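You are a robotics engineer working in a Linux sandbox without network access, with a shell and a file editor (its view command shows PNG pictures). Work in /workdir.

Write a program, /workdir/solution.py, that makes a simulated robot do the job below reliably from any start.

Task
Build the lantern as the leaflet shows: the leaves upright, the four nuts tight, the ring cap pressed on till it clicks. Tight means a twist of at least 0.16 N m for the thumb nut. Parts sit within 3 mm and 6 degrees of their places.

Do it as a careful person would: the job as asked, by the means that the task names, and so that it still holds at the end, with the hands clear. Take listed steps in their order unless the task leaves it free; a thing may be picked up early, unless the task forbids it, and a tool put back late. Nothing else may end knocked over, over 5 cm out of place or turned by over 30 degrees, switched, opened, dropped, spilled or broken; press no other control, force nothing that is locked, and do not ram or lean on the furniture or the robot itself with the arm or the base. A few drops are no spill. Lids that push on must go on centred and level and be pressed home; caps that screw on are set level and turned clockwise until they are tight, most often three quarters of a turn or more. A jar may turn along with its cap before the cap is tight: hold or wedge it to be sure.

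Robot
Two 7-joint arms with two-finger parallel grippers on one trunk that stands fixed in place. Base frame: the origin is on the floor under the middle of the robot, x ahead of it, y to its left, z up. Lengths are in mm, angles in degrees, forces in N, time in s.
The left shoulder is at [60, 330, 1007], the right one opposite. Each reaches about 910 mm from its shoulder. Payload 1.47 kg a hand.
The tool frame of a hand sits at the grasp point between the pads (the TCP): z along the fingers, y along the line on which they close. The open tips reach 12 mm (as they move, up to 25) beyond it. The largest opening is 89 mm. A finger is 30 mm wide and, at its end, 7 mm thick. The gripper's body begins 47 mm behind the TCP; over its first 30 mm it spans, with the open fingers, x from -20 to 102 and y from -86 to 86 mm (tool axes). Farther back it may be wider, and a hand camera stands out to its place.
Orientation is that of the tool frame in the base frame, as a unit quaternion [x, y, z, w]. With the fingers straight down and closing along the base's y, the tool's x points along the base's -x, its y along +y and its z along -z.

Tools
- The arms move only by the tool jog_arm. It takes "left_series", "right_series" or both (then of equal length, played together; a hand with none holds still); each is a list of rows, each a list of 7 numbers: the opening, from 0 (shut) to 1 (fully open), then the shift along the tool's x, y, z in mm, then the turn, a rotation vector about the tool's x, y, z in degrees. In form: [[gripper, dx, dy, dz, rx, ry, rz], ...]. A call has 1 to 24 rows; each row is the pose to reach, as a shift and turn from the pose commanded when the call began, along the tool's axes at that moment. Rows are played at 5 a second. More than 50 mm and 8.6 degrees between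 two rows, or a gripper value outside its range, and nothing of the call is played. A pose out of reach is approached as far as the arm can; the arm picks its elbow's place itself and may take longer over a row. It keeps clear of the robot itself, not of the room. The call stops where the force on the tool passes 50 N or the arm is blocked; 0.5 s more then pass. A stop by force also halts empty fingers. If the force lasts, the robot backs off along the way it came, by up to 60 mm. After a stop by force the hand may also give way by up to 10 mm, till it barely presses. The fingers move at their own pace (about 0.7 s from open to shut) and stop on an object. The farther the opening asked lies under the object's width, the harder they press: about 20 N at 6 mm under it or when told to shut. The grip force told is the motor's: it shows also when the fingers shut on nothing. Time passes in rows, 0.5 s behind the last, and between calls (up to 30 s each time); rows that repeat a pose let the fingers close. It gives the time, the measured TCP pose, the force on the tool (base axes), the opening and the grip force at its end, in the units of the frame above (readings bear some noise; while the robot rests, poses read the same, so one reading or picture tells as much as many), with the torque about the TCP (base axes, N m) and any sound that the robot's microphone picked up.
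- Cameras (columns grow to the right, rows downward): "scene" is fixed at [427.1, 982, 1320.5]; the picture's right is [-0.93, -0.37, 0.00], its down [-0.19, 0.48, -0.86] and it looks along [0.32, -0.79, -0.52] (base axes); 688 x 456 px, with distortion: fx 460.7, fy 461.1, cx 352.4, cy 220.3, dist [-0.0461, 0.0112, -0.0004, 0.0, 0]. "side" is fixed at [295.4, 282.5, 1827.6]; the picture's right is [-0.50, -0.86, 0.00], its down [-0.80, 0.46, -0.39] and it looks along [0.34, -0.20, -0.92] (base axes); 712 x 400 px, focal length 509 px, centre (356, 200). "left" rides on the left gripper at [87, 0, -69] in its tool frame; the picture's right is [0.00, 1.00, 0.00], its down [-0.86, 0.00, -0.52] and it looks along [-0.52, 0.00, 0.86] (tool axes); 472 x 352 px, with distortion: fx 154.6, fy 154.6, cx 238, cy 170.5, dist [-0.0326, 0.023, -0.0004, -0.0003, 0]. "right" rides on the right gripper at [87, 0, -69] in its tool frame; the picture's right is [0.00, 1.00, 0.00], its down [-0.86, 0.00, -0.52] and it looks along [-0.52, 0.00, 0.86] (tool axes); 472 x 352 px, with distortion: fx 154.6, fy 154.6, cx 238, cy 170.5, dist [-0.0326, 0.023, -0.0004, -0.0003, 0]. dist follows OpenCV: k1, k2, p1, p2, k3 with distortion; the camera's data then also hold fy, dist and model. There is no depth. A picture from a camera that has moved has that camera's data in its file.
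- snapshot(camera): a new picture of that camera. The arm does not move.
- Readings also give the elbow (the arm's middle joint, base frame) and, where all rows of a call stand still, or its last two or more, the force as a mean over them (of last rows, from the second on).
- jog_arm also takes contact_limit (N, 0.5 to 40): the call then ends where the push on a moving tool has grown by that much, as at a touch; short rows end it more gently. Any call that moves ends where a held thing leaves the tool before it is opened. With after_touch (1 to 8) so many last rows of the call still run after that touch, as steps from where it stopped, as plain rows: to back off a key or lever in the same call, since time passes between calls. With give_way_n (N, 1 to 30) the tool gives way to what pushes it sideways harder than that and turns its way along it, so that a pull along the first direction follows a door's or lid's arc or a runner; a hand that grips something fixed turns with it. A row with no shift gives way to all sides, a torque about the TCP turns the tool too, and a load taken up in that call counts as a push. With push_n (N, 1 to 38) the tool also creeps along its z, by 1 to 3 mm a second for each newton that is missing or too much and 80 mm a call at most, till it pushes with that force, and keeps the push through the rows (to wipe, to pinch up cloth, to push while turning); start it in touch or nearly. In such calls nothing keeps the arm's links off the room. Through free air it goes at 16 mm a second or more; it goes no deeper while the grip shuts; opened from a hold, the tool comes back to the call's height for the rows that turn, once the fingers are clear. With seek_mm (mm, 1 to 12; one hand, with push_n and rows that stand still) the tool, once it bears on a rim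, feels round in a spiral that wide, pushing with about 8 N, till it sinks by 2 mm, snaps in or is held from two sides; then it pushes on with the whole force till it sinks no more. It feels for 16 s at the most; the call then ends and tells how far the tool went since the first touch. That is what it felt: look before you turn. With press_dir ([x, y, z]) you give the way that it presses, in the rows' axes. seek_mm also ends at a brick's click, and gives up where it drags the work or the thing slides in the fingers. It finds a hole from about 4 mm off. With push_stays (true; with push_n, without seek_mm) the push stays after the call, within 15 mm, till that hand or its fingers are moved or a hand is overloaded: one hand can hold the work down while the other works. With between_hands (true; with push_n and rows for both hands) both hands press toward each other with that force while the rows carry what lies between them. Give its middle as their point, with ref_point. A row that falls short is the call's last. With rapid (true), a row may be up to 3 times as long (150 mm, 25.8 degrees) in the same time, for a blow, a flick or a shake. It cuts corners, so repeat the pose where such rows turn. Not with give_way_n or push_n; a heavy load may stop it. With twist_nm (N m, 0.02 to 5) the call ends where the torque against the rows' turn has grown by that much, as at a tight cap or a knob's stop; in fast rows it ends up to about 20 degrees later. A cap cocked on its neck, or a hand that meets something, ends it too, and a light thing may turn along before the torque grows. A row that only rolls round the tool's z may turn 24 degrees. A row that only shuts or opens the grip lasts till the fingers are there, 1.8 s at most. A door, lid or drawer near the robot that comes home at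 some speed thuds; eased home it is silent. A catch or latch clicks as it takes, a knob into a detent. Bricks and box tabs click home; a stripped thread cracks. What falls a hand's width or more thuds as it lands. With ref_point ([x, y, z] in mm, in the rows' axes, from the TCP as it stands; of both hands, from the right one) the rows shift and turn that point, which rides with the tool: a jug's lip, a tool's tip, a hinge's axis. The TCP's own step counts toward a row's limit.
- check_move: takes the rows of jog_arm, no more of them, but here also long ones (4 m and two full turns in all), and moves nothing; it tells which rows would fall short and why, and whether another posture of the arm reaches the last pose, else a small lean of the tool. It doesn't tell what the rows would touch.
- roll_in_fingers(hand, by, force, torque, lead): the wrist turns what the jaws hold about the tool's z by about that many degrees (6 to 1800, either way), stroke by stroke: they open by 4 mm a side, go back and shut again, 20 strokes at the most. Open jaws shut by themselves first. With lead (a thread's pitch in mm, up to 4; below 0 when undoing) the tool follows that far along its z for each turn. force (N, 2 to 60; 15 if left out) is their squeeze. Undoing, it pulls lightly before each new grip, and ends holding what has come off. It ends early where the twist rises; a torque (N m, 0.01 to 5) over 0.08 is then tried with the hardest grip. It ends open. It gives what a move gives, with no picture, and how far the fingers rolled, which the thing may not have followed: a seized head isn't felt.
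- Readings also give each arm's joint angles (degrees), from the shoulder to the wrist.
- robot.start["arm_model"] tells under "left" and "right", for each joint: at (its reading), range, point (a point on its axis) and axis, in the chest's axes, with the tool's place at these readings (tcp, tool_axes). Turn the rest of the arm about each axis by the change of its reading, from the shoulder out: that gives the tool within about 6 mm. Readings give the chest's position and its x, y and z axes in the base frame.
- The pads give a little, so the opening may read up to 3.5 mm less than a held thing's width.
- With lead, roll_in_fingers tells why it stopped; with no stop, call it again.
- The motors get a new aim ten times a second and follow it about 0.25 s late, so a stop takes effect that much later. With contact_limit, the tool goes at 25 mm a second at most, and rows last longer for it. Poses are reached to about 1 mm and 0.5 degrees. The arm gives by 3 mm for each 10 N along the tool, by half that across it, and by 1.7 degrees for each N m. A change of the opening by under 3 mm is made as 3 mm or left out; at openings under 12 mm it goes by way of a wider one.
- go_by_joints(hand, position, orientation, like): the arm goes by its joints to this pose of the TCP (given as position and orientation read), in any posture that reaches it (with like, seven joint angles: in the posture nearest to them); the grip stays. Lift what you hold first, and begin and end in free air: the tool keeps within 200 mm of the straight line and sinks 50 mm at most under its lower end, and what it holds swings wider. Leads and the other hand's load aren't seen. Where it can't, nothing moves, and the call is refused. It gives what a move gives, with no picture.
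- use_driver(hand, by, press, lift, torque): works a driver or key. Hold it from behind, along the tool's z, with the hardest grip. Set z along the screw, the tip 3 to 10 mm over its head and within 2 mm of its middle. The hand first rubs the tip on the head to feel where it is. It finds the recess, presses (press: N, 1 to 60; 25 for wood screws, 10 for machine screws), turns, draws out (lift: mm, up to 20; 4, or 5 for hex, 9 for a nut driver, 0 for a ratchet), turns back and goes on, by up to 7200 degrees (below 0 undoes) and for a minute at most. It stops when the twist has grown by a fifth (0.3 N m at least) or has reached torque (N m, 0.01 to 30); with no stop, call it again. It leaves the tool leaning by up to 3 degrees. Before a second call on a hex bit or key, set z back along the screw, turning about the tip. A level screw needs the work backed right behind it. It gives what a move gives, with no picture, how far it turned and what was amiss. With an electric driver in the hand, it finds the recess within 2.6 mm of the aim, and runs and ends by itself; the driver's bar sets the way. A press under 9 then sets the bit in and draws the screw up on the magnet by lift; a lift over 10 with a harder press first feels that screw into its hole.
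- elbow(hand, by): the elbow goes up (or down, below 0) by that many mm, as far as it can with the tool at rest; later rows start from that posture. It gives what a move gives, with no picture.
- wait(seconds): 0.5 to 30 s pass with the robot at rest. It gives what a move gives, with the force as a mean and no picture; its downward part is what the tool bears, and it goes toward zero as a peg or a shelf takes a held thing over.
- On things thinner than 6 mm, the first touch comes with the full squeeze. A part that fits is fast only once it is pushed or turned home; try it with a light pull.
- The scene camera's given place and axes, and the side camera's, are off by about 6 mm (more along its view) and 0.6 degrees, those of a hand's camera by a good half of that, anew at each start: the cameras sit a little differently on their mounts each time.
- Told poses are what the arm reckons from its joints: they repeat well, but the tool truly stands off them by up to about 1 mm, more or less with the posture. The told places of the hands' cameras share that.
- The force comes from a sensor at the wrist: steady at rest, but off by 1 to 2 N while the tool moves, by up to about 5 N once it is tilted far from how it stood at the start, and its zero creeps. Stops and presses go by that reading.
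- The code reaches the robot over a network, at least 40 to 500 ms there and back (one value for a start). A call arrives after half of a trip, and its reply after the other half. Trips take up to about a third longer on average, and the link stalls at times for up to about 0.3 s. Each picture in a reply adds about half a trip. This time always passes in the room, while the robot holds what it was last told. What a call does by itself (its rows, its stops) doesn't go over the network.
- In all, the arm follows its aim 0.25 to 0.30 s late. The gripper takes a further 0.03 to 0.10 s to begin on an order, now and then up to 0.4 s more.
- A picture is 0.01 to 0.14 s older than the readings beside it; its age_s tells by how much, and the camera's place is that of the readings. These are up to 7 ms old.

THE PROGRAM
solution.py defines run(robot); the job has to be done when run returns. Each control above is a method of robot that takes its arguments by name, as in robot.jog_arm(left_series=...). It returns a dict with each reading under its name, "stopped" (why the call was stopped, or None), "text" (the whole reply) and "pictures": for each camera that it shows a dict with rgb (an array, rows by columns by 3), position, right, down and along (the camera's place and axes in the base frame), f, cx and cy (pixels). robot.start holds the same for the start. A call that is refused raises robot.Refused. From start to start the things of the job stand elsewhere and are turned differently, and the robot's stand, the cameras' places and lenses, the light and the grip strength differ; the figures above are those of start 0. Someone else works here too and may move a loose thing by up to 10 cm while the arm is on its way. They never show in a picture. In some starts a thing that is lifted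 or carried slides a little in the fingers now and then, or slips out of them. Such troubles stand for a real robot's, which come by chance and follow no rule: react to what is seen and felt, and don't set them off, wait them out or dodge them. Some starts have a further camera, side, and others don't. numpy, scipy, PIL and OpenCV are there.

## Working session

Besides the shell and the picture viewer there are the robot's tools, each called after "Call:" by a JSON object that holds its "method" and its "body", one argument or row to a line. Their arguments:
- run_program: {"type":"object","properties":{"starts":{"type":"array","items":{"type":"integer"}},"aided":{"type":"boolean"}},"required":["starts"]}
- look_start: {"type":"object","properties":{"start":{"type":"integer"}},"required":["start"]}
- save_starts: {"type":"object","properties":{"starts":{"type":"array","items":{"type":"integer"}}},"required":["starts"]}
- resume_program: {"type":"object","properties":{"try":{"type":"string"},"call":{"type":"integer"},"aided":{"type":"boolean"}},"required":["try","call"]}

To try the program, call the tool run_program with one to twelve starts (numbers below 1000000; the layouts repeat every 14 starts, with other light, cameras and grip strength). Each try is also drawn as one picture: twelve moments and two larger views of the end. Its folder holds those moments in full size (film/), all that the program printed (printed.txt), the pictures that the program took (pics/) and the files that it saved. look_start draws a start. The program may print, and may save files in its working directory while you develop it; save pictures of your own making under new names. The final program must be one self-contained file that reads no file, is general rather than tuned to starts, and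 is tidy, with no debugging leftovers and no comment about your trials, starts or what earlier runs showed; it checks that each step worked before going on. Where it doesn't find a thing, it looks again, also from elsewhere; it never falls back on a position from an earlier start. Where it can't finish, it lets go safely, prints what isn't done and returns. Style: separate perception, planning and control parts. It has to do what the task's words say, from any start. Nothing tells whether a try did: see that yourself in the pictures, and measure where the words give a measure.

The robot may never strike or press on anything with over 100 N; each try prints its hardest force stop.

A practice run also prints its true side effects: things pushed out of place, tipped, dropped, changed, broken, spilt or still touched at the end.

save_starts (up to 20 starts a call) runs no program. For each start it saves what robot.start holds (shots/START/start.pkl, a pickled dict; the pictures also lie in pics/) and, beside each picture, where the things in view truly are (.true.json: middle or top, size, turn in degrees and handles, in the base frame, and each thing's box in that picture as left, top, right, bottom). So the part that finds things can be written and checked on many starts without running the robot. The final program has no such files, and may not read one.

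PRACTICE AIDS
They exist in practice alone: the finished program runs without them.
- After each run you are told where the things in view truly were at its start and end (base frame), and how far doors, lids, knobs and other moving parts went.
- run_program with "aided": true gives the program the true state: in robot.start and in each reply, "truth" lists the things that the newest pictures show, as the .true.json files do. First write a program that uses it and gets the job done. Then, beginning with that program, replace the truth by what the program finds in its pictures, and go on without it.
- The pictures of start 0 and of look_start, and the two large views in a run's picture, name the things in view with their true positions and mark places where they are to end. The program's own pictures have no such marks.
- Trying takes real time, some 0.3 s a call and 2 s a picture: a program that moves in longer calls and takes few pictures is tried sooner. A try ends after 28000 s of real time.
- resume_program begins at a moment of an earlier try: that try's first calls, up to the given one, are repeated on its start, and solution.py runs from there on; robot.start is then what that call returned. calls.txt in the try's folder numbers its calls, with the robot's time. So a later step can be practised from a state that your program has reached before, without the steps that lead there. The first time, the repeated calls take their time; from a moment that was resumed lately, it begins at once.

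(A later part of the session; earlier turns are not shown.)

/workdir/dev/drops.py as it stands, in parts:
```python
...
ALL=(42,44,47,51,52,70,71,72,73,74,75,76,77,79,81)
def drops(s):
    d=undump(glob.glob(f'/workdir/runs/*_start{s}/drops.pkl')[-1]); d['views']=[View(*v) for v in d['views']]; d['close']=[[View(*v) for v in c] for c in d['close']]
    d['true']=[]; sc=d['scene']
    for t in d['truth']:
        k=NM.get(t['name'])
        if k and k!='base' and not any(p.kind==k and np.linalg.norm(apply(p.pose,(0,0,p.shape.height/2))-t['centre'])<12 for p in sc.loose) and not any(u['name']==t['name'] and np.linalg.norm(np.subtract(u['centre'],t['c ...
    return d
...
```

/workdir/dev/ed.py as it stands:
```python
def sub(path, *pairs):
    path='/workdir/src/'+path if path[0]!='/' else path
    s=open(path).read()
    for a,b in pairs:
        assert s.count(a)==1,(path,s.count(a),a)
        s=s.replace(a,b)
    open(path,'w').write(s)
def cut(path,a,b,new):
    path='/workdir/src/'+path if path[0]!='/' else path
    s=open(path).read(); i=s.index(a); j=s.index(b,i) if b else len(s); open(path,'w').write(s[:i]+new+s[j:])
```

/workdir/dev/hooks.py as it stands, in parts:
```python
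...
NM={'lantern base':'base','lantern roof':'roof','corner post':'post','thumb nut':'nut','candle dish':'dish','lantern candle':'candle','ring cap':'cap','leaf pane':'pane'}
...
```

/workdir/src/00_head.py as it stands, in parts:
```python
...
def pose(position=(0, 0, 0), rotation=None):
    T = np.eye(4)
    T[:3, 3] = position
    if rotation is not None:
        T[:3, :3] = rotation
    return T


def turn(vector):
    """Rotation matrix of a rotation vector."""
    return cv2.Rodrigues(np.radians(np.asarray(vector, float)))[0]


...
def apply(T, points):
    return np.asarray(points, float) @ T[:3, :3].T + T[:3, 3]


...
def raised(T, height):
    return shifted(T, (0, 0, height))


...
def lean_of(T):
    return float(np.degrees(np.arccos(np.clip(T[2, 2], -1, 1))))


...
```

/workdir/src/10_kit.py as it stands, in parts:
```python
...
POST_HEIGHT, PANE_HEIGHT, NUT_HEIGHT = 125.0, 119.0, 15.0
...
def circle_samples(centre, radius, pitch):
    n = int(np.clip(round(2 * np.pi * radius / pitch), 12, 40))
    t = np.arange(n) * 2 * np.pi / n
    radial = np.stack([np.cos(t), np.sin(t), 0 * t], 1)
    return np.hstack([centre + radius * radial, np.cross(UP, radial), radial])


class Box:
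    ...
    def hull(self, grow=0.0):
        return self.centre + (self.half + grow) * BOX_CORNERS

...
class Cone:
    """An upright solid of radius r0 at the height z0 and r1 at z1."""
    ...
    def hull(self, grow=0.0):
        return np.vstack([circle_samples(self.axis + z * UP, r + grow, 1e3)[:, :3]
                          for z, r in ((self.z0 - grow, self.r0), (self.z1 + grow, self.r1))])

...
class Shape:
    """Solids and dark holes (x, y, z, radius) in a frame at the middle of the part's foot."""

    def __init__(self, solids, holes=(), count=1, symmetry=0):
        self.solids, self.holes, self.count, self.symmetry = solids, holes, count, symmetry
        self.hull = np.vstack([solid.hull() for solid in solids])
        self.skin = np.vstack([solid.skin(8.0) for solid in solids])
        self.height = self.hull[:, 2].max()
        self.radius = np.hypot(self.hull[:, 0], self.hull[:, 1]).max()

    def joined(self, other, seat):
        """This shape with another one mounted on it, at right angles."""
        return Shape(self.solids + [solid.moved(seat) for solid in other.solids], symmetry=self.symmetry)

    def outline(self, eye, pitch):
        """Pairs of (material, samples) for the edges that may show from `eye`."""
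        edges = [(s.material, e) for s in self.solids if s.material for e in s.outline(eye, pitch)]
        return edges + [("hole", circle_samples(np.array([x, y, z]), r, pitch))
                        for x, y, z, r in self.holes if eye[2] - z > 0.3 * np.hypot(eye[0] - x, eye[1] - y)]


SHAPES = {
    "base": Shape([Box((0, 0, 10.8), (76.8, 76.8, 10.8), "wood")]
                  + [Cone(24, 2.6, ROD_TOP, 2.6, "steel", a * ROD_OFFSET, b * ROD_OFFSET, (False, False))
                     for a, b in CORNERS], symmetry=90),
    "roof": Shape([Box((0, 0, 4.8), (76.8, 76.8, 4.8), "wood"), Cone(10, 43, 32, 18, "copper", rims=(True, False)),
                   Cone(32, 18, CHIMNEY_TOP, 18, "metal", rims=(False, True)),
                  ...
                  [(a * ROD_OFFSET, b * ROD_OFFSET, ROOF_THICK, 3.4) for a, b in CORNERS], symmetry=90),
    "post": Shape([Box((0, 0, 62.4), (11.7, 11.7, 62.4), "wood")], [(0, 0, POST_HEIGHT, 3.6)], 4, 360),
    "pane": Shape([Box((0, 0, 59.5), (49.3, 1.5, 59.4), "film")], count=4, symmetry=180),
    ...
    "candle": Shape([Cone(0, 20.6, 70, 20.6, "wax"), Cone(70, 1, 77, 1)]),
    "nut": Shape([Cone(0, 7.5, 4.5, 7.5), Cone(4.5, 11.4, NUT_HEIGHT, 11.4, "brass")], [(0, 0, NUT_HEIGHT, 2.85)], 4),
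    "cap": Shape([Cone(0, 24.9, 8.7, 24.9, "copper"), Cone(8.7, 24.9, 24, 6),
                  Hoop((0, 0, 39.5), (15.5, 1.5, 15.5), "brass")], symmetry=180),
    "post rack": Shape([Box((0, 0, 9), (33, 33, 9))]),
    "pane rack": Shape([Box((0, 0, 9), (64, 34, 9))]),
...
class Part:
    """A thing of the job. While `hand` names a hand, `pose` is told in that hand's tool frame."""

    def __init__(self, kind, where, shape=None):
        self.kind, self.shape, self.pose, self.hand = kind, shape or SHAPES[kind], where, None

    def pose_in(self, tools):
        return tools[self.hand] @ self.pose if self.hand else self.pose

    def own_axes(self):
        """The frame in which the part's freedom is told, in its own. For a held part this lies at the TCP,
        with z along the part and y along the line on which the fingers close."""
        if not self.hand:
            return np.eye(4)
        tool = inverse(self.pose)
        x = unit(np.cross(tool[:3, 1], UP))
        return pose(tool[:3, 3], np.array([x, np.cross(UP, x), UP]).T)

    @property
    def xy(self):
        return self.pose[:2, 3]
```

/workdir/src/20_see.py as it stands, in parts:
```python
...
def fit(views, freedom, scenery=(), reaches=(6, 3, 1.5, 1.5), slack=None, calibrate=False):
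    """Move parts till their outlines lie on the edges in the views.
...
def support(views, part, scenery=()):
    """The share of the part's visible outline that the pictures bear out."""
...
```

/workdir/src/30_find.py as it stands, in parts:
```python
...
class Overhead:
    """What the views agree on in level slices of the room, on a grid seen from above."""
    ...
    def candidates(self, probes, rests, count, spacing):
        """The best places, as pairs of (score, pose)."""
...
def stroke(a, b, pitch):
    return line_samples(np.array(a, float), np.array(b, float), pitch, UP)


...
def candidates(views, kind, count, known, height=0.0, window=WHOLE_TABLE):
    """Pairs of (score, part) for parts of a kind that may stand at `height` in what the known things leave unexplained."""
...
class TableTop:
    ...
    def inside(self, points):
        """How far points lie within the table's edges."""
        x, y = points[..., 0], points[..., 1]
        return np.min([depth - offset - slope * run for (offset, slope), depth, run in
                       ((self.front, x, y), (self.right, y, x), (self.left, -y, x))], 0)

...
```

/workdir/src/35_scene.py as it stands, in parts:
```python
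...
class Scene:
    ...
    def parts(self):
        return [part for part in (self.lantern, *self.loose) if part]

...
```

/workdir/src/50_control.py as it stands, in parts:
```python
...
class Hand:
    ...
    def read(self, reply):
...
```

View /workdir/view/a.png

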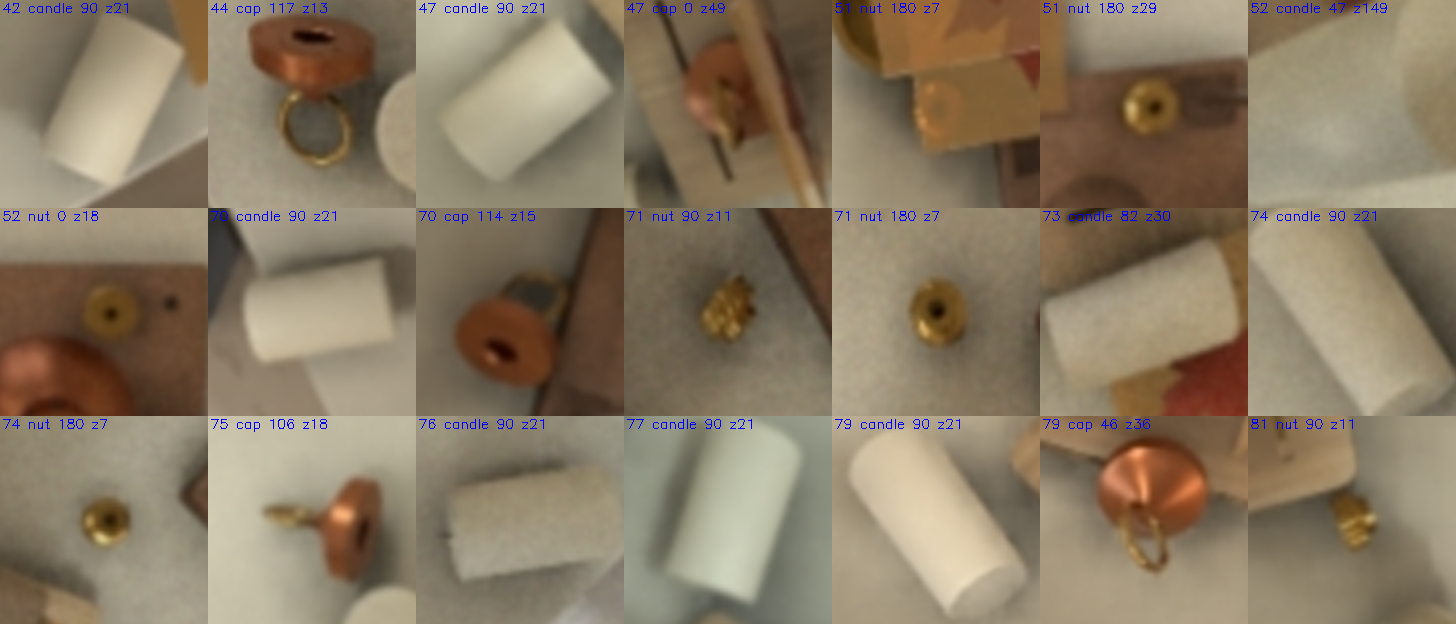

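```bash
cd /workdir && cat > /tmp/e1.py <<'EOF'
exec(open('/workdir/dev/ed.py').read())
sub('10_kit.py',
('''    """Solids and dark holes (x, y, z, radius) in a frame at the middle of the part's foot."""
''','''    """Solids and dark holes (x, y, z, radius) in a frame at the middle of the part's foot.
    Holes open upward, but for those in the foot."""
'''),
('''        self.radius = np.hypot(self.hull[:, 0], self.hull[:, 1]).max()
''','''        self.radius = np.hypot(self.hull[:, 0], self.hull[:, 1]).max()
        self.middle = max(solids, key=lambda solid: np.ptp(solid.hull(), axis=0).prod()).hull().mean(0)
'''),
('''        return edges + [("hole", circle_samples(np.array([x, y, z]), r, pitch))
                        for x, y, z, r in self.holes if eye[2] - z > 0.3 * np.hypot(eye[0] - x, eye[1] - y)]
''','''        return edges + [("hole", circle_samples(np.array([x, y, z]), r, pitch)) for x, y, z, r in self.holes
                        if (eye[2] - z if z else -eye[2]) > 0.3 * np.hypot(eye[0] - x, eye[1] - y)]
'''),
('''[(0, 0, POST_HEIGHT, 3.6)], 4, 360)''','''[(0, 0, z, 3.6) for z in (0, POST_HEIGHT)], 4, 360)'''),
('''    "nut": Shape([Cone(0, 7.5, 4.5, 7.5), Cone(4.5, 11.4, NUT_HEIGHT, 11.4, "brass")], [(0, 0, NUT_HEIGHT, 2.85)], 4),
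''','''    "nut": Shape([Cone(0, 7.5, 4.5, 7.5, "brass", rims=(True, False)), Cone(4.5, 11.4, NUT_HEIGHT, 11.4, "brass")],
                 [(0, 0, z, 2.85) for z in (0, NUT_HEIGHT)], 4),
'''),
('''"brass")], symmetry=180),
    "post rack"''','''"brass")], [(0, 0, 0, 8)], symmetry=180),
    "post rack"'''),
('''        with z along the part and y along the line on which the fingers close."""
        if not self.hand:
            return np.eye(4)
''','''        with z along the part and y along the line on which the fingers close; for a fallen one it is level."""
        if not self.hand:
            return pose(self.shape.middle, self.pose[:3, :3].T) if self.fallen else np.eye(4)
'''),
('''    @property
    def xy(self):
        return self.pose[:2, 3]
''','''    @property
    def xy(self):
        return self.pose[:2, 3]

    @property
    def middle(self):
        return apply(self.pose, self.shape.middle)

    @property
    def fallen(self):
        return lean_of(self.pose) > (45 if self.kind == "pane" else 15)
'''))
EOF
python3 /tmp/e1.py && cat > /tmp/t1.py <<'EOF'
exec(open('/workdir/dev/drops.py').read().split("if __name__")[0])
def resting(kind, lean, yaw, height=0.0, spin=0.0):
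    T=pose(rotation=turn((0,0,yaw))@turn((0,lean,0))@turn((0,0,spin)))@pose(-SHAPES[kind].middle)
    return raised(T,height-apply(T,SHAPES[kind].hull)[:,2].min())
def axis_line(x,y,z0,z1,pitch): return stroke((x,y,z0),(x,y,z1),pitch)
PR={'post':[('wood',1.0,axis_line(0,0,-8,133,20)),('wood',-0.4,axis_line(0,22,0,125,30)),('wood',-0.4,axis_line(0,-22,0,125,30)),('wood',-0.2,np.vstack([axis_line(0,0,-20,-10,5),axis_line(0,0,135,145,5)])),
            ('edge',0.3,axis_line(-12,12,0,125,30)),('edge',0.3,axis_line(-12,-12,0,125,30))],
    'candle':[('faint edge',0.4,axis_line(0,21,0,70,12)),('faint edge',0.4,axis_line(0,-21,0,70,12)),('faint edge',0.3,np.vstack([stroke((-16,-14,z),(-16,14,z),7) for z in (0,70)])),('light',0.5,axis_line(-20,0,0,70,12)),('table',0.3,axis_line(-10,0,0,70,12)),('faint edge',-0.4,axis_line(-10,0,0,70,12))]}
RS={'post':[(90,0),(90,10),(90,18),(80,0),(100,0),(70,0),(110,0),(82,18),(98,18),(55,0),(125,0)],'candle':[(90,0),(90,10),(90,20)]}
kind=sys.argv[1]
for s in ALL:
    d=drops(s); sc=d['scene']; vs=d['views']; tr=[t for t in d['true'] if NM[t['name']]==kind and t['tilt']>15 and t['centre'][2]>700]
    if not tr and s not in (70,73): continue
    t0=time.time(); ov=Overhead(vs,sc.parts(),cell=4.0)
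    c=ov.candidates(PR[kind],[resting(kind,l,y,h) for l,h in RS[kind] for y in range(0,180,9)],5,30); t1=time.time()
    print('#',s,'%.0fs'%(t1-t0),[(np.round(t['centre']).astype(int).tolist(),t['tilt'],t['yaw']) for t in tr])
    for score,T in c[:4]:
        p=Part(kind,T); m0=p.middle; fit(vs,{p:(10,10,6,8,8,12)},sc.parts(),(5,3,2,1.5))
        print('   %.2f'%score,m0.round(0),'->',p.middle.round(0),'lean %.0f'%lean_of(p.pose),'sup %.2f'%support(vs,p,sc.parts()),'in %.0f'%sc.table.inside(p.middle),'*' if any(np.linalg.norm(p.middle-t['centre'])<12 for t in tr) else '')
EOF
export OMP_NUM_THREADS=1; (python3 /tmp/t1.py post > /tmp/o1 2>&1 & python3 /tmp/t1.py candle > /tmp/o2 2>&1; wait); cat /tmp/o1 /tmp/o2
```

```text
# 42 12s [([619, -273, 770], 90, 22.0)]
   1.03 [ 616. -264.  770.] -> [ 618. -273.  769.] lean 89 sup 0.50 in 137 *
   0.85 [ 612. -232.  778.] -> [ 611. -238.  774.] lean 83 sup 0.25 in 130 
   0.80 [976. 272. 785.] -> [980. 281. 788.] lean 123 sup 0.34 in 418 
   0.78 [ 608. -200.  785.] -> [ 607. -202.  783.] lean 51 sup 0.19 in 126 
# 47 11s [([743, -244, 757], 95, 49.0), ([618, -285, 765], 81, -5.0)]
   1.27 [ 616. -280.  762.] -> [ 618. -285.  765.] lean 99 sup 0.64 in 139 *
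   1.07 [ 740. -244.  762.] -> [ 742. -245.  757.] lean 85 sup 0.61 in 254 *
   0.98 [ 624. -248.  762.] -> [ 624. -241.  759.] lean 95 sup 0.37 in 145 
   0.96 [ 612. -312.  762.] -> [ 615. -304.  767.] lean 100 sup 0.38 in 136 
# 51 8s [([591, -25, 752], 90, -99.0)]
   1.30 [596. -28. 752.] -> [591. -27. 752.] lean 90 sup 0.86 in 107 *
   0.89 [564. -24. 752.] -> [573. -24. 752.] lean 90 sup 0.67 in 88 
   0.86 [ 680. -120.  785.] -> [ 680. -121.  787.] lean 56 sup 0.15 in 195 
   0.85 [628. -32. 752.] -> [612. -30. 752.] lean 90 sup 0.71 in 127 
# 52 11s [([758, -154, 758], 95, 179.0)]
   1.01 [ 764. -152.  762.] -> [ 758. -154.  758.] lean 85 sup 0.69 in 279 *
   0.94 [ 660. -148.  785.] -> [ 657. -144.  788.] lean 57 sup 0.11 in 177 
   0.77 [ 796. -160.  752.] -> [ 783. -157.  755.] lean 85 sup 0.49 in 304 
   0.71 [916. 280. 772.] -> [913. 281. 777.] lean 112 sup 0.31 in 371 
# 70 11s []
   0.77 [932. 284. 785.] -> [940. 290. 778.] lean 122 sup 0.29 in 412 
   0.75 [956. 304. 772.] -> [953. 300. 775.] lean 113 sup 0.25 in 402 
   0.66 [684. 288. 752.] -> [688. 295. 751.] lean 90 sup 0.24 in 209 
   0.65 [972. 272. 772.] -> [970. 279. 773.] lean 108 sup 0.26 in 423 
# 71 9s [([823, -246, 752], 90, 22.0)]
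   1.17 [ 824. -248.  752.] -> [ 824. -247.  752.] lean 90 sup 0.73 in 203 *
   0.86 [ 808. -220.  762.] -> [ 817. -228.  752.] lean 90 sup 0.37 in 222 
   0.77 [ 836. -276.  752.] -> [ 832. -271.  751.] lean 89 sup 0.40 in 179 
   0.76 [888. 248. 772.] -> [885. 250. 775.] lean 115 sup 0.32 in 404 
# 72 8s [([643, -435, 770], 90, -20.0)]
   0.76 [ 636. -428.  778.] -> [ 642. -433.  768.] lean 94 sup 0.29 in 162 *
   0.71 [ 640. -464.  785.] -> [ 642. -460.  782.] lean 59 sup 0.26 in 140 
   0.68 [900. 480. 785.] -> [901. 476. 785.] lean 129 sup 0.29 in 145 
   0.65 [864. 264. 785.] -> [873. 265. 785.] lean 124 sup 0.17 in 356 
# 73 8s []
   0.76 [964. 292. 772.] -> [970. 293. 767.] lean 111 sup 0.32 in 325 
   0.75 [940. 268. 785.] -> [948. 273. 779.] lean 123 sup 0.30 in 345 
   0.65 [964. 248. 772.] -> [965. 252. 776.] lean 110 sup 0.25 in 366 
   0.63 [992. 312. 762.] -> [1000.  313.  762.] lean 89 sup 0.30 in 305 
# 74 8s [([644, -421, 770], 90, 123.0)]
   0.77 [980. 252. 785.] -> [977. 249. 784.] lean 132 sup 0.23 in 371 
   0.73 [ 652. -424.  762.] -> [ 645. -422.  771.] lean 90 sup 0.56 in 166 *
   0.72 [920. 220. 785.] -> [922. 221. 780.] lean 125 sup 0.22 in 399 
   0.71 [964. 200. 785.] -> [966. 202. 787.] lean 125 sup 0.26 in 417 
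# 76 11s [([735, -227, 764], 101, 95.0)]
   0.94 [ 740. -220.  772.] -> [ 736. -222.  770.] lean 108 sup 0.39 in 227 *
   0.71 [888. 220. 785.] -> [894. 224. 775.] lean 122 sup 0.24 in 414 
   0.70 [912. 404. 785.] -> [915. 401. 785.] lean 126 sup 0.34 in 350 
   0.70 [ 772. -228.  752.] -> [ 770. -223.  757.] lean 101 sup 0.42 in 226 
# 77 11s [([736, -199, 763], 100, -122.0)]
   1.09 [ 736. -212.  762.] -> [ 737. -199.  763.] lean 100 sup 0.74 in 248 *
   0.92 [ 744. -180.  752.] -> [ 737. -195.  763.] lean 102 sup 0.52 in 252 *
   0.76 [880. 284. 772.] -> [877. 284. 775.] lean 114 sup 0.30 in 396 
   0.70 [ 736. -244.  762.] -> [ 733. -237.  769.] lean 96 sup 0.34 in 210 
# 79 10s [([742, -278, 775], 90, 51.0)]
   0.80 [ 748. -280.  762.] -> [ 743. -275.  771.] lean 99 sup 0.34 in 175 *
   0.74 [908. 256. 772.] -> [904. 258. 776.] lean 113 sup 0.29 in 424 
   0.69 [896. 228. 785.] -> [891. 230. 788.] lean 126 sup 0.22 in 411 
   0.69 [668. 376. 752.] -> [673. 386. 751.] lean 90 sup 0.43 in 193 
# 81 10s [([614, -26, 752], 90, -166.0)]
   1.34 [620. -28. 762.] -> [616. -26. 753.] lean 90 sup 0.71 in 131 *
   1.01 [608.   0. 762.] -> [608.   4. 753.] lean 91 sup 0.44 in 124 
   0.96 [628. -60. 762.] -> [623. -53. 753.] lean 91 sup 0.41 in 138 
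   0.72 [916. 300. 785.] -> [923. 292. 785.] lean 119 sup 0.33 in 407 
# 42 5s [([518, 110, 761], 90, -146.0)]
   0.95 [516. 104. 761.] -> [519. 107. 761.] lean 91 sup 0.82 in 38 *
   0.69 [ 656. -636.  781.] -> [ 657. -633.  775.] lean 91 sup 0.76 in -137 
   0.67 [ 700. -692.  781.] -> [ 704. -700.  770.] lean 87 sup 0.52 in -204 
   0.66 [ 508. -392.  761.] -> [ 502. -395.  740.] lean 87 sup 0.31 in 21 
# 47 4s [([565, 529, 761], 90, 173.0)]
   0.89 [564. 524. 771.] -> [565. 525. 761.] lean 90 sup 0.88 in 86 *
   0.78 [ 512. -176.  761.] -> [ 520. -178.  773.] lean 88 sup 0.26 in 41 
   0.74 [524. 664. 781.] -> [527. 662. 781.] lean 91 sup 0.27 in 37 
   0.74 [ 512. -144.  761.] -> [ 519. -151.  773.] lean 88 sup 0.25 in 40 
# 52 5s [([636, 337, 889], 47, 180.0)]
   0.70 [ 696. -692.  781.] -> [ 700. -697.  774.] lean 97 sup 0.41 in -148 
   0.62 [828. 168. 761.] -> [825. 169. 763.] lean 93 sup 0.33 in 345 
   0.62 [ 704. -604.  761.] -> [ 707. -607.  757.] lean 89 sup 0.47 in -58 
   0.62 [560. 124. 761.] -> [564. 133. 756.] lean 96 sup 0.18 in 84 
# 70 5s [([506, 85, 761], 90, -99.0)]
   1.18 [508.  84. 761.] -> [510.  85. 760.] lean 90 sup 0.90 in 32 *
   0.75 [524. 664. 781.] -> [528. 660. 788.] lean 87 sup 0.25 in 41 
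   0.71 [ 704. -584.  761.] -> [ 701. -583.  761.] lean 87 sup 0.41 in -84 
   0.69 [ 696. -688.  781.] -> [ 697. -695.  779.] lean 92 sup 0.42 in -196 
# 73 5s [([650, 179, 770], 82, -89.0)]
   1.06 [644. 176. 771.] -> [646. 178. 770.] lean 81 sup 0.77 in 167 *
   0.74 [ 512. -212.  761.] -> [ 518. -206.  756.] lean 92 sup 0.18 in 39 
   0.72 [ 508. -176.  761.] -> [ 515. -173.  763.] lean 89 sup 0.25 in 36 
   0.71 [ 656. -664.  771.] -> [ 655. -662.  771.] lean 91 sup 0.56 in -64 
# 74 5s [([769, 458, 761], 90, 95.0)]
   1.00 [764. 456. 771.] -> [765. 457. 761.] lean 90 sup 0.86 in 163 *
   0.70 [ 660. -664.  781.] -> [ 659. -667.  776.] lean 91 sup 0.69 in -69 
   0.69 [ 700. -692.  781.] -> [ 701. -698.  779.] lean 89 sup 0.37 in -101 
   0.66 [ 708. -652.  761.] -> [ 709. -647.  761.] lean 84 sup 0.51 in -50 
# 76 5s [([532, 576, 761], 90, 144.0)]
   0.93 [520. 580. 761.] -> [529. 574. 762.] lean 90 sup 0.87 in 49 *
   0.71 [ 704. -564.  761.] -> [ 706. -563.  753.] lean 94 sup 0.34 in -114 
   0.65 [ 656. -616.  781.] -> [ 656. -617.  776.] lean 92 sup 0.54 in -169 
   0.64 [ 652. -688.  781.] -> [ 656. -688.  777.] lean 91 sup 0.68 in -240 
# 77 4s [([755, 303, 761], 90, -169.0)]
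   1.01 [756. 300. 761.] -> [755. 301. 761.] lean 89 sup 0.74 in 275 *
   0.71 [ 696. -128.  761.] -> [ 696. -125.  759.] lean 89 sup 0.21 in 215 
   0.69 [ 708. -668.  771.] -> [ 710. -677.  761.] lean 89 sup 0.45 in -230 
   0.69 [ 704. -564.  771.] -> [ 707. -568.  761.] lean 86 sup 0.32 in -121 
# 79 5s [([739, 614, 761], 90, 80.0)]
   0.80 [732. 616. 771.] -> [734. 612. 769.] lean 92 sup 0.47 in 134 *
   0.70 [ 656. -612.  781.] -> [ 656. -612.  776.] lean 92 sup 0.58 in -162 
   0.69 [ 708. -564.  761.] -> [ 705. -564.  760.] lean 85 sup 0.37 in -114 
   0.66 [ 704. -680.  771.] -> [ 704. -678.  769.] lean 92 sup 0.50 in -229 
```

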